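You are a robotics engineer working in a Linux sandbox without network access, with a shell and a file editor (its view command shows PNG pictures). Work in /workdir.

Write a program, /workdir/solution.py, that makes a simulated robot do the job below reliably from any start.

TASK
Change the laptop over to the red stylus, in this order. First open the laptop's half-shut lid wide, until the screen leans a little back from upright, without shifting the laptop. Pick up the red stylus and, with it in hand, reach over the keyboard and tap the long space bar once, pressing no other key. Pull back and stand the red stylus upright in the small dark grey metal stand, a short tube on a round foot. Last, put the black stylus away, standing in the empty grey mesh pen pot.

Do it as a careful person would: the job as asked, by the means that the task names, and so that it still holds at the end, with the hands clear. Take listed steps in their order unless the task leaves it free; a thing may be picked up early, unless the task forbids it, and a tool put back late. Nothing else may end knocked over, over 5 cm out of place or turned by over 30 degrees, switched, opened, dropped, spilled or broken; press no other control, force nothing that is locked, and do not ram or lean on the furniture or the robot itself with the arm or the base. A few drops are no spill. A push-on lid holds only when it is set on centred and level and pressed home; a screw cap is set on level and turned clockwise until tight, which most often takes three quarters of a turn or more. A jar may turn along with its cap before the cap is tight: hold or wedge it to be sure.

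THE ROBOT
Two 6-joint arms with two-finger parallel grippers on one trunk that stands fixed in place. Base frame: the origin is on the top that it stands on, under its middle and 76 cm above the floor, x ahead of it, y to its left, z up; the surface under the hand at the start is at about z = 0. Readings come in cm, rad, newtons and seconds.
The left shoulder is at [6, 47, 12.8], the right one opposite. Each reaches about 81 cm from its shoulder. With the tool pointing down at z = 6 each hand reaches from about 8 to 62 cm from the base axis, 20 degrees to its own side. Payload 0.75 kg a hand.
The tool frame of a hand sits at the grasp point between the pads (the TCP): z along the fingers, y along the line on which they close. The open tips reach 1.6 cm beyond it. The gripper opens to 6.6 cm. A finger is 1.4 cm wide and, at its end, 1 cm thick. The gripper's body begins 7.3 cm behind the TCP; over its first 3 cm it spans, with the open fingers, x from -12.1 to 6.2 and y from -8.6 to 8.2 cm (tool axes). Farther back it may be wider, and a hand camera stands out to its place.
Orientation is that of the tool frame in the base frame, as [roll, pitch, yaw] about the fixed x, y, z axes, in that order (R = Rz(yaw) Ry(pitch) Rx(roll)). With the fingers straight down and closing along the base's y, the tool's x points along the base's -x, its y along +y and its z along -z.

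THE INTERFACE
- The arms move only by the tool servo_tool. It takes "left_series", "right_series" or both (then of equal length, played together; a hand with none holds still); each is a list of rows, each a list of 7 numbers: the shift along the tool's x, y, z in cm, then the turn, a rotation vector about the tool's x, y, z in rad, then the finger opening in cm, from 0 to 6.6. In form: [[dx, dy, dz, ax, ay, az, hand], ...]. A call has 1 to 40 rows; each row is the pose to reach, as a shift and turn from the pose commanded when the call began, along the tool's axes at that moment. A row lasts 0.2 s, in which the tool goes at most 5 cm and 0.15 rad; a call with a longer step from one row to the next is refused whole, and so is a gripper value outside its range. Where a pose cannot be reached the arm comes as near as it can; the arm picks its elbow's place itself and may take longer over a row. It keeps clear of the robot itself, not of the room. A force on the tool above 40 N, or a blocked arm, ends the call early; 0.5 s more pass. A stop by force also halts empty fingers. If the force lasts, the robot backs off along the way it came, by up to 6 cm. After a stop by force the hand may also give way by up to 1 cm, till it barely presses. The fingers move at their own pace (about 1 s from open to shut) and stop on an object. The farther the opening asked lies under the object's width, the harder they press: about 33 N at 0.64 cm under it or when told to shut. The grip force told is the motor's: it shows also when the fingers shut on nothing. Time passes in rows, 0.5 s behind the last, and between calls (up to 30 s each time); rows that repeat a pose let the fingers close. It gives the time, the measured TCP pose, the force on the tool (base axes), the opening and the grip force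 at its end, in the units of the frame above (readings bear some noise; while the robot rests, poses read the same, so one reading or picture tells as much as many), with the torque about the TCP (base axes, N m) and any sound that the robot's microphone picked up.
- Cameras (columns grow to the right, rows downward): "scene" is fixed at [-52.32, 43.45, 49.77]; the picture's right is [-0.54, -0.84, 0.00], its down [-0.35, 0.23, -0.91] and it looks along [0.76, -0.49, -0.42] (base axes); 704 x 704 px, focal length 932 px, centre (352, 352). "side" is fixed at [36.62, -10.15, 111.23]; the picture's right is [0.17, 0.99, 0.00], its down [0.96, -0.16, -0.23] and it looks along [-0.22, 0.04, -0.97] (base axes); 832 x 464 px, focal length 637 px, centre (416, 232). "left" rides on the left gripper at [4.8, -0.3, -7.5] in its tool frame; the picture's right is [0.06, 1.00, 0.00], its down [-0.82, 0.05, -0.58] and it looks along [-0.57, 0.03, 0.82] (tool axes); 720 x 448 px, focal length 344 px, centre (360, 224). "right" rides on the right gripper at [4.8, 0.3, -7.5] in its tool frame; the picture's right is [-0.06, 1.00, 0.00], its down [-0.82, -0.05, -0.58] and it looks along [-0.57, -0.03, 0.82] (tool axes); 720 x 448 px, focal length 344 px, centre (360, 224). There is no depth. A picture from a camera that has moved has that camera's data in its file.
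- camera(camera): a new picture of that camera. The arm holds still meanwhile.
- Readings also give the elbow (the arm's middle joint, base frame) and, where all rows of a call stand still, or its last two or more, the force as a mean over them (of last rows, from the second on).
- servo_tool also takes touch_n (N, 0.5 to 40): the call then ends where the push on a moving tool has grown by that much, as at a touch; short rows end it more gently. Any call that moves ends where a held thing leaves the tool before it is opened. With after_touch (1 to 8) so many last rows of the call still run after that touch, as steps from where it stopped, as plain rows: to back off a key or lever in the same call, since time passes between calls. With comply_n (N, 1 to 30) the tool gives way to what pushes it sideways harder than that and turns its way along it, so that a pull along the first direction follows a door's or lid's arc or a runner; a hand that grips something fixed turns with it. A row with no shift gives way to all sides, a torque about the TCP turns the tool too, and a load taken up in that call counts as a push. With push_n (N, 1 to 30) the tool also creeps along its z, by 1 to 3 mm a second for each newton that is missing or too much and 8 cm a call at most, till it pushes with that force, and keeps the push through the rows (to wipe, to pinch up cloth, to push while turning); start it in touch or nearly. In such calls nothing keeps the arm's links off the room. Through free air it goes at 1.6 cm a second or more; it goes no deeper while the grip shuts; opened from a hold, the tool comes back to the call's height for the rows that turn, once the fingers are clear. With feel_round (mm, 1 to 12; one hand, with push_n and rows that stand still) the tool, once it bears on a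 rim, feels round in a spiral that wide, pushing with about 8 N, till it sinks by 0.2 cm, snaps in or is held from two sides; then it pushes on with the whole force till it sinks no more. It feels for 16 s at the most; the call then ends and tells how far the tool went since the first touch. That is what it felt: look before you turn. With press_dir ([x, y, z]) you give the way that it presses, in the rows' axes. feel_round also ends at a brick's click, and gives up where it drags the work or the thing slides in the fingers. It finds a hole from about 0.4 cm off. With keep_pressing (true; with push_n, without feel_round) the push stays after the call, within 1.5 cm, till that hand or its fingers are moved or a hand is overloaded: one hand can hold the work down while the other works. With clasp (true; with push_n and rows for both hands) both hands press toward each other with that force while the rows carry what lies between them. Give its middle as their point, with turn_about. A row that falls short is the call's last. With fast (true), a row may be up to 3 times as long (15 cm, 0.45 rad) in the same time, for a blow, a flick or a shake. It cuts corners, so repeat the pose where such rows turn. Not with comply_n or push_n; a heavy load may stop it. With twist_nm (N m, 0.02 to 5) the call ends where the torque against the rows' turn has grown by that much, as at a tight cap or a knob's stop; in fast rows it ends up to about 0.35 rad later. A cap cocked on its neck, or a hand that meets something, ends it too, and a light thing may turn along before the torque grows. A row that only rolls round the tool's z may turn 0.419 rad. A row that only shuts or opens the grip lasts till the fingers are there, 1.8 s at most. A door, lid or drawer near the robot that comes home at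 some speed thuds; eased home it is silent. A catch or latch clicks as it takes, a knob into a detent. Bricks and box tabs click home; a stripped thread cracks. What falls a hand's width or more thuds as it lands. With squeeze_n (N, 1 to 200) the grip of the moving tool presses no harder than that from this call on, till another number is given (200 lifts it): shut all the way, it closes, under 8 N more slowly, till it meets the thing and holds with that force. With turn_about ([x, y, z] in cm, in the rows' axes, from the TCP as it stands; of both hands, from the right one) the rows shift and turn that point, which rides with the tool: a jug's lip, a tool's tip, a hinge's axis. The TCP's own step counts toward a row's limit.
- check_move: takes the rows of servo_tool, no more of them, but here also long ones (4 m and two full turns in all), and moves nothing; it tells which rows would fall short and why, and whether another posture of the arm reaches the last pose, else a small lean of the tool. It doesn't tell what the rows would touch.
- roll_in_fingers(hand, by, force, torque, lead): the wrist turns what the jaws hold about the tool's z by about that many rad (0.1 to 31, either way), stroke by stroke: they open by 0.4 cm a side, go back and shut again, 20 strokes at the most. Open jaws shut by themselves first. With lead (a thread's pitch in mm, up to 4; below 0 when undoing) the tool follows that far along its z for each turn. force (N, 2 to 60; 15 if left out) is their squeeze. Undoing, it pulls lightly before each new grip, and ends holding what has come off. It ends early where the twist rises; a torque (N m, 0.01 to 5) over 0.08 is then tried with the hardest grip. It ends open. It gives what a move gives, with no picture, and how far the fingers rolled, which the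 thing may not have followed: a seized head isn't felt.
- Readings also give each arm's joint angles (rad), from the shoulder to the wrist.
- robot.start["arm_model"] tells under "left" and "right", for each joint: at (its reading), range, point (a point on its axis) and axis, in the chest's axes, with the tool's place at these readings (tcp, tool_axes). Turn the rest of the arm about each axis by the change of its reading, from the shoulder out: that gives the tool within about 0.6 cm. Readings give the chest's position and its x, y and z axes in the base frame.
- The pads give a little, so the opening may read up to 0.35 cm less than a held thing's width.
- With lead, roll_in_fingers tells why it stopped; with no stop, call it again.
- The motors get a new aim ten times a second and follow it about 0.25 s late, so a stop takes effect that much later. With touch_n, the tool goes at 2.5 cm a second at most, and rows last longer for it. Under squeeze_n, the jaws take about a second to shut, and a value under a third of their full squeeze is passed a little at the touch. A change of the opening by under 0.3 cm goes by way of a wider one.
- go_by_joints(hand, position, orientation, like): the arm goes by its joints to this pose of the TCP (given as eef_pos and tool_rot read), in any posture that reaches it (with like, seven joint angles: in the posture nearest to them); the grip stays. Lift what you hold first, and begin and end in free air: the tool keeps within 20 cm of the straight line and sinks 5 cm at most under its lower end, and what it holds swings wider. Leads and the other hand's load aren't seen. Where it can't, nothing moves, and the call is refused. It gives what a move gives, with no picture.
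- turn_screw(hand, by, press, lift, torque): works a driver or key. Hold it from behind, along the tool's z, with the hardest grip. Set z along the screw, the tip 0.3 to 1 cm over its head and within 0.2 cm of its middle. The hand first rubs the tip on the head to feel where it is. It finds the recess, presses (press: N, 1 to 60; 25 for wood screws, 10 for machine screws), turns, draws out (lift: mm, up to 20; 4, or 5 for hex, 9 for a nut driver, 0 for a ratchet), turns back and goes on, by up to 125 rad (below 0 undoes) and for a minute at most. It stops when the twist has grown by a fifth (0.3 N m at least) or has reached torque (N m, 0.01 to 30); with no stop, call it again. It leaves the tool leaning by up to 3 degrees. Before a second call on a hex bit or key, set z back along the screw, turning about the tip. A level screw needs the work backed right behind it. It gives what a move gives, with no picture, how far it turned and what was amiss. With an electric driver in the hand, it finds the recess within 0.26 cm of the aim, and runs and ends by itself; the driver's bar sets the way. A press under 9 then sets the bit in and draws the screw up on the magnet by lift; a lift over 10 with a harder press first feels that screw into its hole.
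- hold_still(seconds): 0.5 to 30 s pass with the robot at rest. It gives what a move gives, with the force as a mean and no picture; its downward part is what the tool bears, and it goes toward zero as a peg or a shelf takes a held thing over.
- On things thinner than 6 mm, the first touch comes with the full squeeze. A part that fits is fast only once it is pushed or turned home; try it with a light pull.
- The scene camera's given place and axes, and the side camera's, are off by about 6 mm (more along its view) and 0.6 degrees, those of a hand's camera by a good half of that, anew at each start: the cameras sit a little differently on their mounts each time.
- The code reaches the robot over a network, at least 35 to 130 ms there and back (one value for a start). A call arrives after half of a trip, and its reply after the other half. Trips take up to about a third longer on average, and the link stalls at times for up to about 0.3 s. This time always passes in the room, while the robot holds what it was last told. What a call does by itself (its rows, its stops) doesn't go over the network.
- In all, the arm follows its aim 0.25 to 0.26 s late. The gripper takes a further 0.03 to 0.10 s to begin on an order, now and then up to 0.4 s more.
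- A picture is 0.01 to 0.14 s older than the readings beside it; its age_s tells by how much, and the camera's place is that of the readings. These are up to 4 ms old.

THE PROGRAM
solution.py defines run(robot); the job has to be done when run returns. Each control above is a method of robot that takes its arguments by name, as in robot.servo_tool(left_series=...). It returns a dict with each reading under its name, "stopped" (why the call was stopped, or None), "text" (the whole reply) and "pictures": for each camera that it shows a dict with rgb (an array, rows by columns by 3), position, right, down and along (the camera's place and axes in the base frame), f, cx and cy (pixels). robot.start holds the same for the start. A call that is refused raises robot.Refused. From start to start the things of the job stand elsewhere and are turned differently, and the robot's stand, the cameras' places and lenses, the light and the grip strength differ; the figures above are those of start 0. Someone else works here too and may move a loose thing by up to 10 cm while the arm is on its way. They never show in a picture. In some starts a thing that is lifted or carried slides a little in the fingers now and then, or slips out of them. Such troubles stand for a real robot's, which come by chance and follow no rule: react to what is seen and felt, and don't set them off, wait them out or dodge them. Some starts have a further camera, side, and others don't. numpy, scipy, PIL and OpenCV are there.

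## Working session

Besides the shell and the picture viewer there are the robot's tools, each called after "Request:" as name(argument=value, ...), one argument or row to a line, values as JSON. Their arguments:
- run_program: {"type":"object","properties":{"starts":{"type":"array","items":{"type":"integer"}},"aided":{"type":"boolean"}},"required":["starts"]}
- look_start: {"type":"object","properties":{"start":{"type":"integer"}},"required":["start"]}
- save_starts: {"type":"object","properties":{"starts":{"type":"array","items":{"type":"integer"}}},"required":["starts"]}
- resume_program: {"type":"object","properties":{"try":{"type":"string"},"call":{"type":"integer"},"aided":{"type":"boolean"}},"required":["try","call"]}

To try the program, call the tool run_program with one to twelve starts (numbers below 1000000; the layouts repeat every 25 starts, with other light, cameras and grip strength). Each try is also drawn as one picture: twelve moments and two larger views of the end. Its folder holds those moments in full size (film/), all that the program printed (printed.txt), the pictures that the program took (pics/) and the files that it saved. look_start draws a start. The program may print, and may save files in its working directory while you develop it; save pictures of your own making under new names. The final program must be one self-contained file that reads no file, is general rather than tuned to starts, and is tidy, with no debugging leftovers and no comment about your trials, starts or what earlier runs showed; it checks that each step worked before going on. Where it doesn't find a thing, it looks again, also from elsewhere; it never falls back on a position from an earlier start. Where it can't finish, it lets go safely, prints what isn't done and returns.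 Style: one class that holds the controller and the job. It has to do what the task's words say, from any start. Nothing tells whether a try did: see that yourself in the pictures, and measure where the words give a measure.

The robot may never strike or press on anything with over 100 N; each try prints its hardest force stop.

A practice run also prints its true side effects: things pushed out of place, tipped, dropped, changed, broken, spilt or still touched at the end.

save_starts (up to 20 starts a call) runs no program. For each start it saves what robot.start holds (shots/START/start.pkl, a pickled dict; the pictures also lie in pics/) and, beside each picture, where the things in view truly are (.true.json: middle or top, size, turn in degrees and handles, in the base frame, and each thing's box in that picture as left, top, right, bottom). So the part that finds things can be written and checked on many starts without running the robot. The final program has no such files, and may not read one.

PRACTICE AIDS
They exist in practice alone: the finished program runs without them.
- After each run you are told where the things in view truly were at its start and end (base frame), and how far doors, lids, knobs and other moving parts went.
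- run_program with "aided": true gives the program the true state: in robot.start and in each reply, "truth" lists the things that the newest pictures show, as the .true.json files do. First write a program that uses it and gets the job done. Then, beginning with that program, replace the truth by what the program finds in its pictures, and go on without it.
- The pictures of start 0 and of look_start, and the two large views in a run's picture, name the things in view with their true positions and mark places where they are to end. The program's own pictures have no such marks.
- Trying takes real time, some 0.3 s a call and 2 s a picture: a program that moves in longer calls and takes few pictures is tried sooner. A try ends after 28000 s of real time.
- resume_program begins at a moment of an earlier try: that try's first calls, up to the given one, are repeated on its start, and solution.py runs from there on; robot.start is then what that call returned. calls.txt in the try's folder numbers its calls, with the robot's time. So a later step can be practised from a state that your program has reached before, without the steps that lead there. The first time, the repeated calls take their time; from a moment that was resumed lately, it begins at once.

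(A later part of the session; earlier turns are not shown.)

Request:
run_program(
  starts=[406,402,404,415,418,400,401,405,407,420,424,413],
)

```text
start 406: the program ran to its end; ended at 333 s after 257 calls; force stops 0; side effects: none; picture: runs/032_start406/film.png
truly, at the start (base frame, cm): laptop lid middle [42.2, 10.2, 7.8], turned to 35.0 degrees (shut 0.0, open 105.0); stylus middle [24.0, 2.3, 0.5], turned -98.0 degrees; space bar middle [39.5, 12.3, 1.1], slid to -0.0 (shut 0.0, open 0.1); stylus stand top [16.2, -2.1, 0.8], turned -134.0 degrees; stylus middle [7.3, 18.4, 0.5], turned 17.0 degrees; pens top [26.2, -28.0, 0.4], turned -30.0 degrees; mug middle [33.0, -46.0, 5.3], turned 115.0 degrees; coaster middle [33.8, -47.6, 0.3], turned -90.0 degrees; left alt key middle [39.0, 18.0, 1.1], slid to -0.0 (shut 0.0, open 0.1); trackpad middle [33.5, 9.4, 0.8], slid to -0.0 (shut 0.0, open 0.1); letter x key middle [41.0, 16.8, 1.1], slid to -0.0 (shut 0.0, open 0.1); letter c key middle [41.2, 14.9, 1.1], slid to -0.0 (shut 0.0, open 0.1); teaspoon middle [35.0, -55.5, 0.7], turned -6.0 degrees; letter v key middle [41.4, 13.0, 1.1], slid to -0.0 (shut 0.0, open 0.1); letter b key middle [41.5, 11.1, 1.1], slid to -0.0 (shut 0.0, open 0.1); letter f key middle [43.2, 14.1, 1.2], slid to -0.0 (shut 0.0, open 0.1)
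truly, at the end (base frame, cm): laptop lid middle [54.2, 11.2, 11.7], turned to 103.8 degrees (shut 0.0, open 105.0); stylus middle [16.3, -2.0, 6.9], turned 61.0 degrees; space bar middle [39.5, 12.3, 1.1], slid to -0.0 (shut 0.0, open 0.1); stylus stand top [16.2, -2.1, 0.8], turned -134.0 degrees; stylus middle [27.3, -28.7, 6.1], turned -30.0 degrees; pens top [26.2, -28.0, 0.4], turned -30.0 degrees; mug middle [33.0, -46.0, 5.3], turned 115.0 degrees; coaster middle [33.8, -47.6, 0.3], turned -90.0 degrees; charging plug middle [30.0, 52.6, 0.4], turned -180.0 degrees; teaspoon middle [35.0, -55.5, 0.7], turned -6.0 degrees; pen pot middle [26.2, -28.0, 4.9], turned -30.0 degrees; charging cord middle [22.3, 58.4, 0.2]; memory card middle [19.2, -36.5, 0.1], turned -20.0 degrees; sticky notes middle [46.0, -52.0, 0.5], turned -76.0 degrees; lid middle [53.0, -76.0, 21.0], turned -90.0 degrees; kitchen timer dial middle [38.0, -73.0, 4.8], turned to 0.0 degrees (shut 0.0, open 355.0)
truly, parts that move: laptop lid turns from 0 (shut) to 105 (open) degrees: 35 at the start, 35 to 103.8 on the way, 103.8 at the end; space bar slides from 0 (shut) to 1 (open) mm: -0 at the start, -0 to -0 on the way, -0 at the end; left alt key slides from 0 (shut) to 1 (open) mm: -0 at the start, -0 to -0 on the way, -0 at the end; trackpad slides from 0 (shut) to 1 (open) mm: -0 at the start, -0 to -0 on the way, -0 at the end; letter x key slides from 0 (shut) to 1 (open) mm: -0 at the start, -0 to -0 on the way, -0 at the end; letter c key slides from 0 (shut) to 1 (open) mm: -0 at the start, -0 to -0 on the way, -0 at the end; letter v key slides from 0 (shut) to 1 (open) mm: -0 at the start, -0 to -0 on the way, -0 at the end; letter b key slides from 0 (shut) to 1 (open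) mm: -0 at the start, -0 to -0 on the way, -0 at the end
All steps are done.

start 402: the program ran to its end; ended at 357 s after 296 calls; force stops 0; side effects: none; picture: runs/032_start402/film.png
truly, at the start (base frame, cm): laptop lid middle [42.2, 15.2, 7.8], turned to 35.0 degrees (shut 0.0, open 105.0); stylus middle [10.3, 3.2, 0.5], turned -72.0 degrees; space bar middle [39.5, 17.3, 1.1], slid to -0.0 (shut 0.0, open 0.1); stylus stand top [28.7, -9.2, 0.8], turned -82.0 degrees; stylus middle [15.8, 28.1, 0.5], turned -69.0 degrees; pens top [40.1, -25.5, 0.4], turned 113.0 degrees; mug middle [33.0, -41.0, 5.3], turned 115.0 degrees; coaster middle [33.8, -42.6, 0.3], turned -90.0 degrees; teaspoon middle [35.0, -50.5, 0.7], turned -6.0 degrees; trackpad middle [33.5, 14.4, 0.8], slid to -0.0 (shut 0.0, open 0.1); left alt key middle [39.0, 23.0, 1.1], slid to -0.0 (shut 0.0, open 0.1); fn key middle [38.8, 24.9, 1.1], slid to -0.0 (shut 0.0, open 0.1); left ctrl key middle [38.6, 27.3, 1.1], slid to -0.0 (shut 0.0, open 0.1); letter z key middle [40.9, 23.7, 1.1], slid to -0.0 (shut 0.0, open 0.1); letter x key middle [41.0, 21.8, 1.1], slid to -0.0 (shut 0.0, open 0.1); letter c key middle [41.2, 19.9, 1.1], slid to -0.0 (shut 0.0, open 0.1)
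truly, at the end (base frame, cm): laptop lid middle [54.1, 16.2, 11.7], turned to 103.7 degrees (shut 0.0, open 105.0); stylus middle [28.5, -8.8, 6.9], turned 137.0 degrees; space bar middle [39.5, 17.3, 1.1], slid to -0.0 (shut 0.0, open 0.1); stylus stand top [28.6, -9.2, 0.8], turned -82.0 degrees; stylus middle [39.4, -23.4, 6.3], turned 99.0 degrees; pens top [40.1, -25.5, 0.4], turned 113.0 degrees; mug middle [33.0, -41.0, 5.3], turned 115.0 degrees; coaster middle [33.8, -42.6, 0.3], turned -90.0 degrees; teaspoon middle [35.0, -50.5, 0.7], turned -6.0 degrees; charging plug middle [30.0, 57.6, 0.4], turned -180.0 degrees; lid middle [53.0, -71.0, 21.0], turned -90.0 degrees; kitchen timer dial middle [38.0, -68.0, 4.8], turned to 0.0 degrees (shut 0.0, open 355.0); sticky notes middle [46.0, -47.0, 0.5], turned -76.0 degrees; pen pot middle [40.1, -25.5, 4.9], turned 113.0 degrees; memory card middle [19.2, -31.5, 0.1], turned -20.0 degrees; charging cord middle [22.3, 63.4, 0.2]
truly, parts that move: laptop lid turns from 0 (shut) to 105 (open) degrees: 35 at the start, 35 to 103.7 on the way, 103.7 at the end; space bar slides from 0 (shut) to 1 (open) mm: -0 at the start, -0 to -0 on the way, -0 at the end; trackpad slides from 0 (shut) to 1 (open) mm: -0 at the start, -0 to -0 on the way, -0 at the end; left alt key slides from 0 (shut) to 1 (open) mm: -0 at the start, -0 to -0 on the way, -0 at the end; fn key slides from 0 (shut) to 1 (open) mm: -0 at the start, -0 to -0 on the way, -0 at the end; left ctrl key slides from 0 (shut) to 1 (open) mm: -0 at the start, -0 to -0 on the way, -0 at the end; letter z key slides from 0 (shut) to 1 (open) mm: -0 at the start, -0 to -0 on the way, -0 at the end; letter x key slides from 0 (shut) to 1 (open) mm: -0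 at the start, -0 to -0 on the way, -0 at the end
All steps are done.

start 404: the program ran to its end; ended at 272 s after 213 calls; force stops 0; side effects: none; picture: runs/032_start404/film.png
truly, at the start (base frame, cm): laptop lid middle [42.2, 15.2, 7.8], turned to 35.0 degrees (shut 0.0, open 105.0); stylus middle [12.7, 7.7, 0.5], turned 65.0 degrees; space bar middle [39.5, 17.3, 1.1], slid to -0.0 (shut 0.0, open 0.1); stylus stand top [13.1, -4.5, 0.8], turned -174.0 degrees; stylus middle [23.8, 11.6, 0.5], turned -98.0 degrees; pens top [41.8, -23.3, 0.4], turned -50.0 degrees; mug middle [33.0, -41.0, 5.3], turned 115.0 degrees; coaster middle [33.8, -42.6, 0.3], turned -90.0 degrees; trackpad middle [33.5, 14.4, 0.8], slid to -0.0 (shut 0.0, open 0.1); teaspoon middle [35.0, -50.5, 0.7], turned -6.0 degrees; left alt key middle [39.0, 23.0, 1.1], slid to -0.0 (shut 0.0, open 0.1); letter c key middle [41.2, 19.9, 1.1], slid to -0.0 (shut 0.0, open 0.1); letter x key middle [41.0, 21.8, 1.1], slid to -0.0 (shut 0.0, open 0.1); letter v key middle [41.4, 18.0, 1.1], slid to -0.0 (shut 0.0, open 0.1); letter b key middle [41.5, 16.1, 1.1], slid to -0.0 (shut 0.0, open 0.1); right alt key middle [40.0, 11.6, 1.1], slid to -0.0 (shut 0.0, open 0.1)
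truly, at the end (base frame, cm): laptop lid middle [54.1, 16.2, 11.7], turned to 103.4 degrees (shut 0.0, open 105.0); stylus middle [13.2, -4.3, 6.9], turned 129.0 degrees; space bar middle [39.5, 17.3, 1.1], slid to -0.0 (shut 0.0, open 0.1); stylus stand top [13.1, -4.5, 0.8], turned -174.0 degrees; stylus middle [43.3, -24.8, 6.3], turned -50.0 degrees; pens top [41.8, -23.3, 0.4], turned -50.0 degrees; mug middle [33.0, -41.0, 5.3], turned 115.0 degrees; coaster middle [33.8, -42.6, 0.3], turned -90.0 degrees; teaspoon middle [35.0, -50.5, 0.7], turned -6.0 degrees; charging plug middle [30.0, 57.6, 0.4], turned -180.0 degrees; lid middle [53.0, -71.0, 21.0], turned -90.0 degrees; kitchen timer dial middle [38.0, -68.0, 4.8], turned to 0.0 degrees (shut 0.0, open 355.0); sticky notes middle [46.0, -47.0, 0.5], turned -76.0 degrees; memory card middle [19.2, -31.5, 0.1], turned -20.0 degrees; charging cord middle [22.3, 63.4, 0.2]; kitchen timer middle [38.0, -68.0, 1.7], turned -100.0 degrees
truly, parts that move: laptop lid turns from 0 (shut) to 105 (open) degrees: 35 at the start, 35 to 103.4 on the way, 103.4 at the end; space bar slides from 0 (shut) to 1 (open) mm: -0 at the start, -0 to -0 on the way, -0 at the end; trackpad slides from 0 (shut) to 1 (open) mm: -0 at the start, -0 to -0 on the way, -0 at the end; left alt key slides from 0 (shut) to 1 (open) mm: -0 at the start, -0 to -0 on the way, -0 at the end; letter c key slides from 0 (shut) to 1 (open) mm: -0 at the start, -0 to -0 on the way, -0 at the end; letter x key slides from 0 (shut) to 1 (open) mm: -0 at the start, -0 to -0 on the way, -0 at the end; letter v key slides from 0 (shut) to 1 (open) mm: -0 at the start, -0 to -0 on the way, -0 at the end; letter b key slides from 0 (shut) to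 1 (open) mm: -0 at the start, -0 to -0 on the way, -0 at the end
All steps are done.

start 415: the program ran to its end; ended at 267 s after 219 calls; force stops 0; side effects: none; picture: runs/032_start415/film.png
truly, at the start (base frame, cm): laptop lid middle [42.2, 10.2, 7.8], turned to 35.0 degrees (shut 0.0, open 105.0); stylus middle [8.6, 6.5, 0.5], turned 72.0 degrees; space bar middle [39.5, 12.3, 1.1], slid to -0.0 (shut 0.0, open 0.1); stylus stand top [19.7, -8.1, 0.8], turned 144.0 degrees; stylus middle [8.9, 19.9, 0.5], turned -115.0 degrees; pens top [44.8, -18.9, 0.4], turned -140.0 degrees; stylus stand middle [19.7, -8.1, 2.5], turned 144.0 degrees; fn key middle [38.8, 19.9, 1.1], slid to -0.0 (shut 0.0, open 0.1); left ctrl key middle [38.6, 22.3, 1.1], slid to -0.0 (shut 0.0, open 0.1); left alt key middle [39.0, 18.0, 1.1], slid to -0.0 (shut 0.0, open 0.1); trackpad middle [33.5, 9.4, 0.8], slid to -0.0 (shut 0.0, open 0.1); left shift key middle [40.6, 21.8, 1.1], slid to -0.0 (shut 0.0, open 0.1); letter z key middle [40.9, 18.7, 1.1], slid to -0.0 (shut 0.0, open 0.1); letter x key middle [41.0, 16.8, 1.1], slid to -0.0 (shut 0.0, open 0.1); letter c key middle [41.2, 14.9, 1.1], slid to -0.0 (shut 0.0, open 0.1); letter a key middle [42.7, 19.8, 1.2], slid to -0.0 (shut 0.0, open 0.1)
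truly, at the end (base frame, cm): laptop lid middle [54.1, 11.2, 11.7], turned to 103.6 degrees (shut 0.0, open 105.0); stylus middle [20.1, -8.2, 6.9], turned 7.0 degrees; space bar middle [39.5, 12.3, 1.1], slid to -0.0 (shut 0.0, open 0.1); stylus stand top [19.6, -8.1, 0.8], turned 144.0 degrees; stylus middle [46.8, -19.5, 6.3], turned -19.0 degrees; pens top [44.8, -18.9, 0.4], turned -140.0 degrees; mug middle [33.0, -46.0, 5.3], turned 115.0 degrees; coaster middle [33.7, -47.6, 0.3], turned -90.0 degrees; teaspoon middle [35.0, -55.5, 0.7], turned -6.0 degrees; memory card middle [19.2, -36.5, 0.1], turned -20.0 degrees; sticky notes middle [46.0, -52.0, 0.5], turned -76.0 degrees; lid middle [53.0, -76.0, 21.0], turned -90.0 degrees; kitchen timer dial middle [38.0, -73.0, 4.8], turned to 0.0 degrees (shut 0.0, open 355.0); tumbler middle [52.0, -64.0, 4.6], turned -90.0 degrees; kitchen timer middle [38.0, -73.0, 1.7], turned -100.0 degrees; computer mouse middle [12.5, -26.0, 1.9], turned 6.0 degrees
truly, parts that move: laptop lid turns from 0 (shut) to 105 (open) degrees: 35 at the start, 35 to 103.6 on the way, 103.6 at the end; space bar slides from 0 (shut) to 1 (open) mm: -0 at the start, -0 to -0 on the way, -0 at the end; fn key slides from 0 (shut) to 1 (open) mm: -0 at the start, -0 to -0 on the way, -0 at the end; left ctrl key slides from 0 (shut) to 1 (open) mm: -0 at the start, -0 to -0 on the way, -0 at the end; left alt key slides from 0 (shut) to 1 (open) mm: -0 at the start, -0 to -0 on the way, -0 at the end; trackpad slides from 0 (shut) to 1 (open) mm: -0 at the start, -0 to -0 on the way, -0 at the end; left shift key slides from 0 (shut) to 1 (open) mm: -0 at the start, -0 to -0 on the way, -0 at the end; letter z key slides from 0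 (shut) to 1 (open) mm: -0 at the start, -0 to -0 on the way, -0 at the end
All steps are done.

start 418: the program ran to its end; ended at 276 s after 222 calls; force stops 0; side effects: none; picture: runs/032_start418/film.png
truly, at the start (base frame, cm): laptop lid middle [47.2, 10.2, 7.8], turned to 35.0 degrees (shut 0.0, open 105.0); stylus middle [14.1, 3.9, 0.5], turned -145.0 degrees; space bar middle [44.5, 12.3, 1.1], slid to -0.0 (shut 0.0, open 0.1); stylus stand top [30.8, -11.1, 0.8], turned -92.0 degrees; stylus middle [25.4, 12.8, 0.5], turned -115.0 degrees; pens top [50.8, -16.1, 0.4], turned 179.0 degrees; mug middle [38.0, -46.0, 5.3], turned 115.0 degrees; coaster middle [38.8, -47.6, 0.3], turned -90.0 degrees; trackpad middle [38.5, 9.4, 0.8], slid to -0.0 (shut 0.0, open 0.1); fn key middle [43.8, 19.9, 1.1], slid to -0.0 (shut 0.0, open 0.1); left alt key middle [44.0, 18.0, 1.1], slid to -0.0 (shut 0.0, open 0.1); left ctrl key middle [43.6, 22.3, 1.1], slid to -0.0 (shut 0.0, open 0.1); memory card middle [24.2, -36.5, 0.1], turned -20.0 degrees; teaspoon middle [40.0, -55.5, 0.7], turned -6.0 degrees; letter z key middle [45.9, 18.7, 1.1], slid to -0.0 (shut 0.0, open 0.1); left shift key middle [45.6, 21.8, 1.1], slid to -0.0 (shut 0.0, open 0.1)
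truly, at the end (base frame, cm): laptop lid middle [59.2, 11.2, 11.7], turned to 103.8 degrees (shut 0.0, open 105.0); stylus middle [30.8, -10.6, 6.9], turned 119.0 degrees; space bar middle [44.5, 12.3, 1.1], slid to -0.0 (shut 0.0, open 0.1); stylus stand top [30.8, -11.1, 0.8], turned -92.0 degrees; stylus middle [52.3, -14.8, 6.3], turned 10.0 degrees; pens top [50.8, -16.1, 0.4], turned 179.0 degrees; mug middle [38.0, -46.0, 5.3], turned 115.0 degrees; coaster middle [38.8, -47.6, 0.3], turned -90.0 degrees; charging plug middle [35.0, 52.6, 0.4], turned -180.0 degrees; memory card middle [24.2, -36.5, 0.1], turned -20.0 degrees; charging cord middle [27.3, 58.4, 0.2]; teaspoon middle [40.0, -55.5, 0.7], turned -6.0 degrees; sticky notes middle [51.0, -52.0, 0.5], turned -76.0 degrees; computer mouse middle [17.5, -26.0, 1.9], turned 6.0 degrees; notebook middle [23.0, -70.0, 0.7], turned -98.0 degrees; kitchen timer dial middle [43.0, -73.0, 4.8], turned to 0.0 degrees (shut 0.0, open 355.0)
truly, parts that move: laptop lid turns from 0 (shut) to 105 (open) degrees: 35 at the start, 35 to 103.8 on the way, 103.8 at the end; space bar slides from 0 (shut) to 1 (open) mm: -0 at the start, -0 to -0 on the way, -0 at the end; trackpad slides from 0 (shut) to 1 (open) mm: -0 at the start, -0 to -0 on the way, -0 at the end; fn key slides from 0 (shut) to 1 (open) mm: -0 at the start, -0 to -0 on the way, -0 at the end; left alt key slides from 0 (shut) to 1 (open) mm: -0 at the start, -0 to -0 on the way, -0 at the end; left ctrl key slides from 0 (shut) to 1 (open) mm: -0 at the start, -0 to -0 on the way, -0 at the end; letter z key slides from 0 (shut) to 1 (open) mm: -0 at the start, -0 to -0 on the way, -0 at the end; left shift key slides from 0 (shut) to 1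 (open) mm: -0 at the start, -0 to -0 on the way, -0 at the end
All steps are done.

start 400: the program ran to its end; ended at 335 s after 256 calls; force stops 0; side effects: none; picture: runs/032_start400/film.png
truly, at the start (base frame, cm): laptop lid middle [42.2, 10.2, 7.8], turned to 35.0 degrees (shut 0.0, open 105.0); stylus middle [15.1, 8.8, 0.5], turned -160.0 degrees; space bar middle [39.5, 12.3, 1.1], slid to -0.0 (shut 0.0, open 0.1); stylus stand top [21.6, -3.0, 0.8], turned 25.0 degrees; stylus middle [9.6, 26.5, 0.5], turned -135.0 degrees; pens top [38.0, -28.2, 0.4], turned 24.0 degrees; mug middle [33.0, -46.0, 5.3], turned 115.0 degrees; coaster middle [33.8, -47.6, 0.3], turned -90.0 degrees; teaspoon middle [35.0, -55.5, 0.7], turned -6.0 degrees; left ctrl key middle [38.6, 22.3, 1.1], slid to -0.0 (shut 0.0, open 0.1); fn key middle [38.8, 19.9, 1.1], slid to -0.0 (shut 0.0, open 0.1); left alt key middle [39.0, 18.0, 1.1], slid to -0.0 (shut 0.0, open 0.1); left shift key middle [40.6, 21.8, 1.1], slid to -0.0 (shut 0.0, open 0.1); letter z key middle [40.9, 18.7, 1.1], slid to -0.0 (shut 0.0, open 0.1); trackpad middle [33.5, 9.4, 0.8], slid to -0.0 (shut 0.0, open 0.1); letter x key middle [41.0, 16.8, 1.1], slid to -0.0 (shut 0.0, open 0.1)
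truly, at the end (base frame, cm): laptop lid middle [54.2, 11.2, 11.7], turned to 104.1 degrees (shut 0.0, open 105.0); stylus middle [21.6, -2.6, 6.9], turned 45.0 degrees; space bar middle [39.5, 12.3, 1.1], slid to -0.0 (shut 0.0, open 0.1); stylus stand top [21.5, -2.9, 0.8], turned 25.0 degrees; stylus middle [38.0, -26.1, 6.3], turned 84.0 degrees; pens top [38.0, -28.2, 0.4], turned 24.0 degrees; mug middle [33.0, -46.0, 5.3], turned 115.0 degrees; coaster middle [33.8, -47.6, 0.3], turned -90.0 degrees; charging plug middle [30.0, 52.6, 0.4], turned -180.0 degrees; teaspoon middle [35.0, -55.5, 0.7], turned -6.0 degrees; charging cord middle [22.3, 58.4, 0.2]; pen pot middle [38.0, -28.2, 4.9], turned 24.0 degrees; memory card middle [19.2, -36.5, 0.1], turned -20.0 degrees; sticky notes middle [46.0, -52.0, 0.5], turned -76.0 degrees; lid middle [53.0, -76.0, 21.0], turned -90.0 degrees; kitchen timer dial middle [38.0, -73.0, 4.8], turned to 0.0 degrees (shut 0.0, open 355.0)
truly, parts that move: laptop lid turns from 0 (shut) to 105 (open) degrees: 35 at the start, 35 to 104.1 on the way, 104.1 at the end; space bar slides from 0 (shut) to 1 (open) mm: -0 at the start, -0 to -0 on the way, -0 at the end; left ctrl key slides from 0 (shut) to 1 (open) mm: -0 at the start, -0 to -0 on the way, -0 at the end; fn key slides from 0 (shut) to 1 (open) mm: -0 at the start, -0 to -0 on the way, -0 at the end; left alt key slides from 0 (shut) to 1 (open) mm: -0 at the start, -0 to -0 on the way, -0 at the end; left shift key slides from 0 (shut) to 1 (open) mm: -0 at the start, -0 to -0 on the way, -0 at the end; letter z key slides from 0 (shut) to 1 (open) mm: -0 at the start, -0 to -0 on the way, -0 at the end; trackpad slides from 0 (shut) to 1 (open) mm: -0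 at the start, -0 to -0 on the way, -0 at the end
All steps are done.

start 401: the program ran to its end; ended at 274 s after 223 calls; force stops 0; side effects: none; picture: runs/032_start401/film.png
truly, at the start (base frame, cm): laptop lid middle [47.2, 10.2, 7.8], turned to 35.0 degrees (shut 0.0, open 105.0); stylus middle [15.9, 0.5, 0.5], turned -138.0 degrees; space bar middle [44.5, 12.3, 1.1], slid to -0.0 (shut 0.0, open 0.1); stylus stand top [16.7, -14.6, 0.8], turned -138.0 degrees; stylus middle [15.8, 16.8, 0.5], turned -135.0 degrees; pens top [46.1, -13.1, 0.4], turned -97.0 degrees; stylus stand middle [16.7, -14.6, 2.5], turned -138.0 degrees; pen pot middle [46.1, -13.1, 4.9], turned -97.0 degrees; trackpad middle [38.5, 9.4, 0.8], slid to -0.0 (shut 0.0, open 0.1); fn key middle [43.8, 19.9, 1.1], slid to -0.0 (shut 0.0, open 0.1); left ctrl key middle [43.6, 22.3, 1.1], slid to -0.0 (shut 0.0, open 0.1); left alt key middle [44.0, 18.0, 1.1], slid to -0.0 (shut 0.0, open 0.1); left shift key middle [45.6, 21.8, 1.1], slid to -0.0 (shut 0.0, open 0.1); letter z key middle [45.9, 18.7, 1.1], slid to -0.0 (shut 0.0, open 0.1); letter x key middle [46.0, 16.8, 1.1], slid to -0.0 (shut 0.0, open 0.1); letter c key middle [46.2, 14.9, 1.1], slid to -0.0 (shut 0.0, open 0.1)
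truly, at the end (base frame, cm): laptop lid middle [59.1, 11.2, 11.7], turned to 103.4 degrees (shut 0.0, open 105.0); stylus middle [16.9, -14.5, 6.9], turned -36.0 degrees; space bar middle [44.5, 12.3, 1.1], slid to -0.0 (shut 0.0, open 0.1); stylus stand top [16.5, -14.6, 0.8], turned -138.0 degrees; stylus middle [44.7, -11.6, 6.3], turned 156.0 degrees; pens top [46.1, -13.1, 0.4], turned -97.0 degrees; mug middle [38.0, -46.0, 5.3], turned 115.0 degrees; coaster middle [38.7, -47.6, 0.3], turned -90.0 degrees; memory card middle [24.2, -36.5, 0.1], turned -20.0 degrees; teaspoon middle [40.0, -55.5, 0.7], turned -6.0 degrees; sticky notes middle [51.0, -52.0, 0.5], turned -76.0 degrees; computer mouse middle [17.5, -26.0, 1.9], turned 6.0 degrees; notebook middle [23.0, -70.0, 0.7], turned -98.0 degrees; kitchen timer dial middle [43.0, -73.0, 4.8], turned to 0.0 degrees (shut 0.0, open 355.0); lid middle [58.0, -76.0, 21.0], turned -90.0 degrees; kitchen timer middle [43.0, -73.0, 1.7], turned -100.0 degrees
truly, parts that move: laptop lid turns from 0 (shut) to 105 (open) degrees: 35 at the start, 35 to 103.4 on the way, 103.4 at the end; space bar slides from 0 (shut) to 1 (open) mm: -0 at the start, -0 to -0 on the way, -0 at the end; trackpad slides from 0 (shut) to 1 (open) mm: -0 at the start, -0 to -0 on the way, -0 at the end; fn key slides from 0 (shut) to 1 (open) mm: -0 at the start, -0 to -0 on the way, -0 at the end; left ctrl key slides from 0 (shut) to 1 (open) mm: -0 at the start, -0 to -0 on the way, -0 at the end; left alt key slides from 0 (shut) to 1 (open) mm: -0 at the start, -0 to -0 on the way, -0 at the end; left shift key slides from 0 (shut) to 1 (open) mm: -0 at the start, -0 to -0 on the way, -0 at the end; letter z key slides from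 0 (shut) to 1 (open) mm: -0 at the start, -0 to -0 on the way, -0 at the end
All steps are done.

start 405: the program ran to its end; ended at 320 s after 254 calls; force stops 0; side effects: none; picture: runs/032_start405/film.png
truly, at the start (base frame, cm): laptop lid middle [42.2, 5.2, 7.8], turned to 35.0 degrees (shut 0.0, open 105.0); stylus middle [14.4, 6.4, 0.5], turned -79.0 degrees; space bar middle [39.5, 7.3, 1.1], slid to -0.0 (shut 0.0, open 0.1); stylus stand top [24.1, -26.9, 0.8], turned 174.0 degrees; stylus middle [23.3, 29.5, 0.5], turned -98.0 degrees; pens top [44.8, -29.2, 0.4], turned 100.0 degrees; trackpad middle [33.5, 4.4, 0.8], slid to -0.0 (shut 0.0, open 0.1); left alt key middle [39.0, 13.0, 1.1], slid to -0.0 (shut 0.0, open 0.1); right arrow key middle [40.3, -7.9, 1.1], slid to -0.0 (shut 0.0, open 0.1); down arrow key middle [40.2, -6.0, 1.1], slid to -0.0 (shut 0.0, open 0.1); letter c key middle [41.2, 9.9, 1.1], slid to -0.0 (shut 0.0, open 0.1); letter v key middle [41.4, 8.0, 1.1], slid to -0.0 (shut 0.0, open 0.1); left arrow key middle [40.0, -4.1, 1.1], slid to -0.0 (shut 0.0, open 0.1); letter b key middle [41.5, 6.1, 1.1], slid to -0.0 (shut 0.0, open 0.1); right alt key middle [40.0, 1.6, 1.1], slid to -0.0 (shut 0.0, open 0.1); up arrow key middle [41.1, -5.9, 1.1], slid to -0.0 (shut 0.0, open 0.1)
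truly, at the end (base frame, cm): laptop lid middle [54.2, 6.2, 11.7], turned to 103.8 degrees (shut 0.0, open 105.0); stylus middle [24.5, -26.8, 6.9], turned -22.0 degrees; space bar middle [39.5, 7.3, 1.1], slid to -0.0 (shut 0.0, open 0.1); stylus stand top [24.0, -26.8, 0.8], turned 174.0 degrees; stylus middle [45.5, -27.1, 6.3], turned 67.0 degrees; pens top [44.8, -29.2, 0.4], turned 100.0 degrees; mug middle [33.0, -51.0, 5.3], turned 115.0 degrees; charging plug middle [30.0, 47.6, 0.4], turned -180.0 degrees; coaster middle [33.8, -52.6, 0.3], turned -90.0 degrees; charging cord middle [22.3, 53.4, 0.2]; memory card middle [19.2, -41.5, 0.1], turned -20.0 degrees; teaspoon middle [35.0, -60.5, 0.7], turned -6.0 degrees; pen pot middle [44.8, -29.2, 4.9], turned 100.0 degrees; sticky notes middle [46.0, -57.0, 0.5], turned -76.0 degrees; stylus stand middle [24.0, -26.8, 2.5], turned 174.0 degrees; computer mouse middle [12.5, -31.0, 1.9], turned 6.0 degrees
truly, parts that move: laptop lid turns from 0 (shut) to 105 (open) degrees: 35 at the start, 35 to 103.8 on the way, 103.8 at the end; space bar slides from 0 (shut) to 1 (open) mm: -0 at the start, -0 to -0 on the way, -0 at the end; trackpad slides from 0 (shut) to 1 (open) mm: -0 at the start, -0 to -0 on the way, -0 at the end; left alt key slides from 0 (shut) to 1 (open) mm: -0 at the start, -0 to -0 on the way, -0 at the end; right arrow key slides from 0 (shut) to 1 (open) mm: -0 at the start, -0 to -0 on the way, -0 at the end; down arrow key slides from 0 (shut) to 1 (open) mm: -0 at the start, -0 to -0 on the way, -0 at the end; letter c key slides from 0 (shut) to 1 (open) mm: -0 at the start, -0 to -0 on the way, -0 at the end; letter v key slides from 0 (shut) to 1 (open) mm: -0 at the start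, -0 to -0 on the way, -0 at the end
All steps are done.

start 407: the program ran to its end; ended at 332 s after 258 calls; force stops 0; side effects: none; picture: runs/032_start407/film.png
truly, at the start (base frame, cm): laptop lid middle [42.2, 5.2, 7.8], turned to 35.0 degrees (shut 0.0, open 105.0); stylus middle [14.2, -8.7, 0.5], turned 21.0 degrees; space bar middle [39.5, 7.3, 1.1], slid to -0.0 (shut 0.0, open 0.1); stylus stand top [24.6, -19.0, 0.8], turned -167.0 degrees; stylus middle [13.1, 10.2, 0.5], turned 125.0 degrees; pens top [35.9, -20.5, 0.4], turned 90.0 degrees; pen pot middle [35.9, -20.5, 4.9], turned 90.0 degrees; stylus stand middle [24.6, -19.0, 2.5], turned -167.0 degrees; trackpad middle [33.5, 4.4, 0.8], slid to -0.0 (shut 0.0, open 0.1); left alt key middle [39.0, 13.0, 1.1], slid to -0.0 (shut 0.0, open 0.1); fn key middle [38.8, 14.9, 1.1], slid to -0.0 (shut 0.0, open 0.1); left ctrl key middle [38.6, 17.3, 1.1], slid to -0.0 (shut 0.0, open 0.1); letter z key middle [40.9, 13.7, 1.1], slid to -0.0 (shut 0.0, open 0.1); letter x key middle [41.0, 11.8, 1.1], slid to -0.0 (shut 0.0, open 0.1); letter c key middle [41.2, 9.9, 1.1], slid to -0.0 (shut 0.0, open 0.1); left shift key middle [40.6, 16.8, 1.1], slid to -0.0 (shut 0.0, open 0.1)
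truly, at the end (base frame, cm): laptop lid middle [54.2, 6.2, 11.6], turned to 104.2 degrees (shut 0.0, open 105.0); stylus middle [24.4, -18.9, 6.9], turned -147.0 degrees; space bar middle [39.5, 7.3, 1.1], slid to -0.0 (shut 0.0, open 0.1); stylus stand top [24.6, -19.0, 0.8], turned -167.0 degrees; stylus middle [34.1, -20.9, 6.0], turned -137.0 degrees; pens top [35.8, -20.5, 0.4], turned 90.0 degrees; mug middle [33.0, -51.0, 5.3], turned 115.0 degrees; coaster middle [33.7, -52.6, 0.3], turned -90.0 degrees; charging cord middle [22.3, 53.4, 0.2]; memory card middle [19.2, -41.5, 0.1], turned -20.0 degrees; teaspoon middle [35.0, -60.5, 0.7], turned -6.0 degrees; sticky notes middle [46.0, -57.0, 0.5], turned -76.0 degrees; computer mouse middle [12.5, -31.0, 1.9], turned 6.0 degrees; pen pot middle [35.8, -20.5, 4.9], turned 90.0 degrees; blue cap middle [55.5, 57.1, 1.8], turned 2.0 degrees; stylus stand middle [24.6, -19.0, 2.5], turned -167.0 degrees
truly, parts that move: laptop lid turns from 0 (shut) to 105 (open) degrees: 35 at the start, 35 to 104.2 on the way, 104.2 at the end; space bar slides from 0 (shut) to 1 (open) mm: -0 at the start, -0 to -0 on the way, -0 at the end; trackpad slides from 0 (shut) to 1 (open) mm: -0 at the start, -0 to -0 on the way, -0 at the end; left alt key slides from 0 (shut) to 1 (open) mm: -0 at the start, -0 to -0 on the way, -0 at the end; fn key slides from 0 (shut) to 1 (open) mm: -0 at the start, -0 to -0 on the way, -0 at the end; left ctrl key slides from 0 (shut) to 1 (open) mm: -0 at the start, -0 to -0 on the way, -0 at the end; letter z key slides from 0 (shut) to 1 (open) mm: -0 at the start, -0 to -0 on the way, -0 at the end; letter x key slides from 0 (shut) to 1 (open) mm: -0 at the start, -0 to -0 on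 the way, -0 at the end
All steps are done.

start 420: the program ran to its end; ended at 315 s after 249 calls; force stops 0; side effects: none; picture: runs/032_start420/film.png
truly, at the start (base frame, cm): laptop lid middle [52.2, 10.2, 7.8], turned to 35.0 degrees (shut 0.0, open 105.0); stylus middle [13.8, 2.7, 0.5], turned -107.0 degrees; space bar middle [49.5, 12.3, 1.1], slid to -0.0 (shut 0.0, open 0.1); stylus stand top [31.0, -11.2, 0.8], turned -68.0 degrees; stylus middle [18.7, 18.1, 0.5], turned -78.0 degrees; pens top [54.2, -25.7, 0.4], turned -56.0 degrees; mug middle [43.0, -46.0, 5.3], turned 115.0 degrees; memory card middle [29.2, -36.5, 0.1], turned -20.0 degrees; coaster middle [43.8, -47.6, 0.3], turned -90.0 degrees; trackpad middle [43.5, 9.4, 0.8], slid to -0.0 (shut 0.0, open 0.1); teaspoon middle [45.0, -55.5, 0.7], turned -6.0 degrees; computer mouse middle [22.5, -26.0, 1.9], turned 6.0 degrees; notebook middle [28.0, -70.0, 0.7], turned -98.0 degrees; left alt key middle [49.0, 18.0, 1.1], slid to -0.0 (shut 0.0, open 0.1); fn key middle [48.8, 19.9, 1.1], slid to -0.0 (shut 0.0, open 0.1); left ctrl key middle [48.6, 22.3, 1.1], slid to -0.0 (shut 0.0, open 0.1)
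truly, at the end (base frame, cm): laptop lid middle [64.2, 11.2, 11.7], turned to 104.0 degrees (shut 0.0, open 105.0); stylus middle [31.1, -11.6, 6.9], turned -107.0 degrees; space bar middle [49.5, 12.3, 1.1], slid to -0.0 (shut 0.0, open 0.1); stylus stand top [31.0, -11.2, 0.8], turned -69.0 degrees; stylus middle [54.3, -23.6, 6.3], turned 84.0 degrees; pens top [54.2, -25.7, 0.4], turned -56.0 degrees; mug middle [43.0, -46.0, 5.3], turned 115.0 degrees; memory card middle [29.2, -36.5, 0.1], turned -20.0 degrees; charging cord middle [32.3, 58.4, 0.2]; coaster middle [43.8, -47.6, 0.3], turned -90.0 degrees; teaspoon middle [45.0, -55.5, 0.7], turned -6.0 degrees; computer mouse middle [22.5, -26.0, 1.9], turned 6.0 degrees; notebook middle [28.0, -70.0, 0.7], turned -98.0 degrees; power bank middle [26.5, 72.0, 1.2], turned -90.0 degrees; sticky notes middle [56.0, -52.0, 0.5], turned -76.0 degrees; kitchen timer dial middle [48.0, -73.0, 4.8], turned to 0.0 degrees (shut 0.0, open 355.0)
truly, parts that move: laptop lid turns from 0 (shut) to 105 (open) degrees: 35 at the start, 35 to 104 on the way, 104 at the end; space bar slides from 0 (shut) to 1 (open) mm: -0 at the start, -0 to -0 on the way, -0 at the end; trackpad slides from 0 (shut) to 1 (open) mm: -0 at the start, -0 to -0 on the way, -0 at the end; left alt key slides from 0 (shut) to 1 (open) mm: -0 at the start, -0 to -0 on the way, -0 at the end; fn key slides from 0 (shut) to 1 (open) mm: -0 at the start, -0 to -0 on the way, -0 at the end; left ctrl key slides from 0 (shut) to 1 (open) mm: -0 at the start, -0 to -0 on the way, -0 at the end; left shift key slides from 0 (shut) to 1 (open) mm: -0 at the start, -0 to -0 on the way, -0 at the end; letter z key slides from 0 (shut) to 1 (open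) mm: -0 at the start, -0 to -0 on the way, -0 at the end
All steps are done.

start 424: the program ran to its end; ended at 312 s after 245 calls; force stops 0; side effects: none; picture: runs/032_start424/film.png
truly, at the start (base frame, cm): laptop lid middle [52.2, 10.2, 7.8], turned to 35.0 degrees (shut 0.0, open 105.0); stylus middle [22.2, 6.5, 0.5], turned 180.0 degrees; space bar middle [49.5, 12.3, 1.1], slid to -0.0 (shut 0.0, open 0.1); stylus stand top [18.1, -4.2, 0.8], turned 50.0 degrees; stylus middle [24.7, 26.6, 0.5], turned -42.0 degrees; pens top [48.4, -31.5, 0.4], turned -106.0 degrees; mug middle [43.0, -46.0, 5.3], turned 115.0 degrees; memory card middle [29.2, -36.5, 0.1], turned -20.0 degrees; coaster middle [43.8, -47.6, 0.3], turned -90.0 degrees; teaspoon middle [45.0, -55.5, 0.7], turned -6.0 degrees; pen pot middle [48.4, -31.5, 4.9], turned -106.0 degrees; computer mouse middle [22.5, -26.0, 1.9], turned 6.0 degrees; trackpad middle [43.5, 9.4, 0.8], slid to -0.0 (shut 0.0, open 0.1); notebook middle [28.0, -70.0, 0.7], turned -98.0 degrees; left ctrl key middle [48.6, 22.3, 1.1], slid to -0.0 (shut 0.0, open 0.1); fn key middle [48.8, 19.9, 1.1], slid to -0.0 (shut 0.0, open 0.1)
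truly, at the end (base frame, cm): laptop lid middle [64.1, 11.2, 11.7], turned to 103.5 degrees (shut 0.0, open 105.0); stylus middle [18.6, -4.2, 6.9], turned 8.0 degrees; space bar middle [49.5, 12.3, 1.1], slid to -0.0 (shut 0.0, open 0.1); stylus stand top [18.1, -4.2, 0.8], turned 50.0 degrees; stylus middle [49.4, -33.1, 6.1], turned -29.0 degrees; pens top [48.4, -31.5, 0.4], turned -106.0 degrees; mug middle [43.0, -46.0, 5.3], turned 115.0 degrees; memory card middle [29.2, -36.5, 0.1], turned -20.0 degrees; charging plug middle [40.0, 52.6, 0.4], turned -180.0 degrees; charging cord middle [32.3, 58.4, 0.2]; coaster middle [43.8, -47.6, 0.3], turned -90.0 degrees; teaspoon middle [45.0, -55.5, 0.7], turned -6.0 degrees; pen pot middle [48.4, -31.5, 4.9], turned -106.0 degrees; computer mouse middle [22.5, -26.0, 1.9], turned 6.0 degrees; notebook middle [28.0, -70.0, 0.7], turned -98.0 degrees; sticky notes middle [56.0, -52.0, 0.5], turned -76.0 degrees
truly, parts that move: laptop lid turns from 0 (shut) to 105 (open) degrees: 35 at the start, 35 to 103.5 on the way, 103.5 at the end; space bar slides from 0 (shut) to 1 (open) mm: -0 at the start, -0 to -0 on the way, -0 at the end; trackpad slides from 0 (shut) to 1 (open) mm: -0 at the start, -0 to -0 on the way, -0 at the end; left ctrl key slides from 0 (shut) to 1 (open) mm: -0 at the start, -0 to -0 on the way, -0 at the end; fn key slides from 0 (shut) to 1 (open) mm: -0 at the start, -0 to -0 on the way, -0 at the end; left alt key slides from 0 (shut) to 1 (open) mm: -0 at the start, -0 to -0 on the way, -0 at the end; left shift key slides from 0 (shut) to 1 (open) mm: -0 at the start, -0 to -0 on the way, -0 at the end; letter z key slides from 0 (shut) to 1 (open) mm: -0 at the start, -0 to -0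 on the way, -0 at the end
All steps are done.

start 413: the program ran to its end; ended at 282 s after 242 calls; force stops 0; side effects: none; picture: runs/032_start413/film.png
truly, at the start (base frame, cm): laptop lid middle [47.2, 10.2, 7.8], turned to 35.0 degrees (shut 0.0, open 105.0); stylus middle [13.2, 11.5, 0.5], turned -158.0 degrees; space bar middle [44.5, 12.3, 1.1], slid to -0.0 (shut 0.0, open 0.1); stylus stand top [9.8, -12.0, 0.8], turned 100.0 degrees; stylus middle [13.1, 29.2, 0.5], turned 28.0 degrees; pens top [34.0, -16.8, 0.4], turned 82.0 degrees; mug middle [38.0, -46.0, 5.3], turned 115.0 degrees; coaster middle [38.8, -47.6, 0.3], turned -90.0 degrees; memory card middle [24.2, -36.5, 0.1], turned -20.0 degrees; teaspoon middle [40.0, -55.5, 0.7], turned -6.0 degrees; trackpad middle [38.5, 9.4, 0.8], slid to -0.0 (shut 0.0, open 0.1); laptop middle [45.0, 10.0, 0.7], turned -85.0 degrees; sticky notes middle [51.0, -52.0, 0.5], turned -76.0 degrees; computer mouse middle [17.5, -26.0, 1.9], turned 6.0 degrees; notebook middle [23.0, -70.0, 0.7], turned -98.0 degrees; kitchen timer dial middle [43.0, -73.0, 4.8], turned to 0.0 degrees (shut 0.0, open 355.0)
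truly, at the end (base frame, cm): laptop lid middle [59.1, 11.2, 11.7], turned to 103.2 degrees (shut 0.0, open 105.0); stylus middle [10.0, -12.5, 6.9], turned -65.0 degrees; stylus stand top [9.8, -12.0, 0.8], turned 100.0 degrees; stylus middle [35.4, -18.3, 6.2], turned -31.0 degrees; pens top [34.0, -16.8, 0.4], turned 82.0 degrees; mug middle [38.0, -46.0, 5.3], turned 115.0 degrees; coaster middle [38.8, -47.6, 0.3], turned -90.0 degrees; memory card middle [24.2, -36.5, 0.1], turned -20.0 degrees; teaspoon middle [40.0, -55.5, 0.7], turned -6.0 degrees; sticky notes middle [51.0, -52.0, 0.5], turned -76.0 degrees; computer mouse middle [17.5, -26.0, 1.9], turned 6.0 degrees; notebook middle [23.0, -70.0, 0.7], turned -98.0 degrees; kitchen timer dial middle [43.0, -73.0, 4.8], turned to 0.0 degrees (shut 0.0, open 355.0); pen pot middle [34.0, -16.8, 4.9], turned 82.0 degrees; kitchen timer middle [43.0, -73.0, 1.7], turned -100.0 degrees; tumbler middle [57.0, -64.0, 4.6], turned -90.0 degrees
truly, parts that move: laptop lid turns from 0 (shut) to 105 (open) degrees: 35 at the start, 35 to 103.2 on the way, 103.2 at the end; space bar slides from 0 (shut) to 1 (open) mm: -0 at the start, -0 to -0 on the way, -0 at the end; trackpad slides from 0 (shut) to 1 (open) mm: -0 at the start, -0 to -0 on the way, -0 at the end; kitchen timer dial turns from 0 (shut) to 355 (open) degrees: 0 at the start, 0 to 0 on the way, 0 at the end; left ctrl key slides from 0 (shut) to 1 (open) mm: -0 at the start, -0 to -0 on the way, -0 at the end; fn key slides from 0 (shut) to 1 (open) mm: -0 at the start, -0 to -0 on the way, -0 at the end; left alt key slides from 0 (shut) to 1 (open) mm: -0 at the start, -0 to -0 on the way, -0 at the end; letter z key slides from 0 (shut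) to 1 (open) mm: -0 at the start, -0 to -0 on the way, -0 at the end
Trying to put the black stylus in the pen pot: the black stylus didn't go into the pen pot.
All steps are done.
```

```bash
cd /workdir; cd dev; python3 scan.py 032; sed -n '/stow black/,$p' ../runs/032_start413/log.txt
```

```text
== 032_start400 clicks 1 stow 0.66 0.59 lid 34.9 104.8 picks 3 335  real 631
== 032_start401 clicks 1 stow 0.63 0.63 lid 35.0 102.9 picks 2 274  real 553
== 032_start402 clicks 1 stow 0.69 0.56 lid 35.0 103.6 picks 4 357  real 683
== 032_start404 clicks 1 stow 0.63 0.41 lid 35.2 103.4 picks 2 272  real 559
== 032_start405 clicks 1 stow 0.65 0.54 lid 34.7 104.7 picks 3 320  real 665
    175 find laptop v24 [41.12 4.9 0.09] -> True [41.27 5.21 3.79] [0.33, 0.32]
    180 measure_held v25 -> True [0.07 -0.01 -0.03 -0.08 0.17] q0.29
== 032_start406 clicks 1 stow 0.58 0.44 lid 35.2 104.8 picks 3 333  real 637
== 032_start407 clicks 1 stow 0.70 0.55 lid 34.9 103.9 picks 3 332  real 686
== 032_start413 clicks 1 stow 0.59 0.42 lid 34.6 102.1 picks 2 282  real 563
    183 measure_held v26 -> True [0.14 -0.01 -0.02 -2.8 0.01] q0.54
    246 !! stow RuntimeError("the black stylus didn't go into the pen pot")
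== 032_start415 clicks 1 stow 0.65 0.50 lid 34.8 104.2 picks 2 267  real 580
== 032_start418 clicks 1 stow 0.57 0.54 lid 35.2 104.0 picks 2 276  real 562
== 032_start420 clicks 1 stow 0.62 0.59 lid 35.2 103.3 picks 3 315  real 616
== 032_start424 clicks 1 stow 0.71 0.47 lid 34.8 102.5 picks 3 312  real 635
 204  stow black pot_ways
 204   bring black pot pot_ways
 204    pick black .
 210     approach . -> pick 3.32/3.32 left tip [-5.3  0.   4.6] dir [-0.87  0.    0.5 ]
 211     find black v29 [13.51 29.18  3.63] -> True [ 13.45  29.13 207.99] [0.73, 0.72]
 215     find black v30 [13.45 29.13  3.63] -> True [ 13.47  29.16 208.01] [0.68, 0.68]
 217      #settle pick miss [-0.05  0.13 -0.01] F [ 0. -2.  7.] lag [ 4.  1. -7. -5.  6. -1.]
 218     grip left . -> w 0.82
 221     measure_held v31 -> True [-0.09 -0.01 -0.09  0.11  0.45] q0.55
 229    approach . -> line_up -0.61/-0.61 left 187
 230    measure_held v32 -> True [ 0.05  0.    0.06 -2.37 -0.27] q0.38
 230    find pot v32 [ 34.3  -16.69] -> True [ 34.19 -16.77] [0.92, 0.92]
 235     #settle line_up miss [ 0.14 -0.    0.17] F [ 3. -5.  6.] lag [-2. 12. -7. -9. 15.  6.]
 236    measure_held v33 -> True [-0.03 -0.   -0.05  2.19  0.25] q0.40
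 236    find pot v33 [ 34.19 -16.77] -> True [ 34.15 -16.6 ] [1.0, 0.5]
 238     #settle line_up miss [ 0.12 -0.1   0.02] F [-13.  22.  -6.] lag [-3.  5. 22.  8. -5. -8.]
 246  !! stow RuntimeError("the black stylus didn't go into the pen pot")
 248  stow black pot_ways
 248   bring black pot pot_ways
 250    approach . -> line_up -0.75/-0.56 left 191
 251    measure_held v34 -> True [ 0.05  0.01 -0.03 -0.32 -0.19] q0.37
 251    find pot v34 [ 34.15 -16.6 ] -> True [ 34.22 -16.81] [0.91, 0.91]
 256     #settle line_up miss [ 0.18 -0.02  0.34] F [ 3. -4.  6.] lag [-3.  6.  5. -0.  6. -3.]
 257     #settle line_up miss [ 0.17 -0.07  0.01] F [-11.  22.  -6.] lag [-2.  7. 16.  0.  4. -1.]
 258    measure_held v35 -> True [ 0.02 -0.01 -0.01  0.11  0.14] q0.40
 258    find pot v35 [ 34.22 -16.81] -> True [ 34.29 -16.52] [1.0, 0.5]
 260     #settle line_up miss [ 0.1   0.03 -0.01] F [ 14. -25.   3.] lag [  1.  54. -10.  -2.  18.   3.]
 278   stands_in black v36 -> True 0.42
 278  let_go
 282  real 563
```

```bash
cd /workdir && cat dev/t_r.py dev/mode.py; ls dev; awk '$2>228 && $2<252' runs/032_start413/calls.txt
```

```text
def restore(robot,path,n,lag,hand,name):
    d=pickle.load(open(path,'rb'));st=dict(d['start']);st.update(robot.start)
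    class R:
        start=st
        def __getattr__(s,k): return getattr(robot,k)
    job=StylusJob(R());job.errors,job.mount,job.clutter,job.more_slack,job.lid=d['errors'],d['mount'],d['clutter'],d['slack'],d['lid']
    v=d['views'][n];job.place=dict(v['place']);job.held[hand]=v['held'];job.carried=name;job.opening[hand]=0
    job.aim[hand]=job.joints[hand]-np.array(lag)/1000
    return job

STEP,SEED,PLAN,WHERE=0.6,2,57,('/workdir/runs/027_start211/steps.pkl',31,[1,52,18,-12,-4,11],'left','red')
ba0.py
brief.sh
cal.py
common.py
cover.py
cover2.py
dry.py
fake.py
faults.py
fing.py
fit0.py
fit1.py
fit2.py
g1.py
g2.py
g3.py
g4.py
g5.py
g6.py
k0.py
k1.py
k2.py
k3.py
k4.py
kin.py
lay.py
layouts.pkl
m1.py
m2.py
m3.py
m4.py
m5.py
main.py
margins.py
mode.py
mont.py
ov.py
p1.py
place0.pkl
place1.pkl
place12.pkl
place17.pkl
place19.pkl
place5.pkl
place7.pkl
place9.pkl
q1.py
q2.py
q3.py
q4.py
q5.py
r1.py
r2.py
r3.py
r4.py
r5.py
r6.py
r7.py
r8.py
s1.py
s2.py
s3.py
s4.py
s5.py
s6.py
scan.py
show.py
src_v2
src_v3
src_v4
summ.py
sv.py
t1.py
t2.py
t_a.py
t_c.py
t_log.py
t_r.py
t_r1.py
t_tap.py
tail_survey.py
truth.py
vis.py
190 228.8 s go_by_joints
191 228.8 s check_move
192 229.8 s hold_still
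193 229.9 s camera
194 233.6 s servo_tool
195 235.0 s servo_tool
196 236.1 s hold_still
197 236.2 s camera
198 237.9 s servo_tool
199 239.1 s servo_tool
200 240.3 s servo_tool
201 241.2 s servo_tool
202 242.2 s servo_tool
203 243.0 s servo_tool
204 244.2 s servo_tool
205 245.0 s servo_tool
206 246.3 s servo_tool
207 248.3 s servo_tool
208 248.5 s check_move
209 248.5 s check_move
210 248.6 s check_move
211 248.6 s check_move
212 248.7 s check_move
213 250.1 s go_by_joints
214 250.1 s check_move
215 251.2 s hold_still
216 251.2 s camera
```

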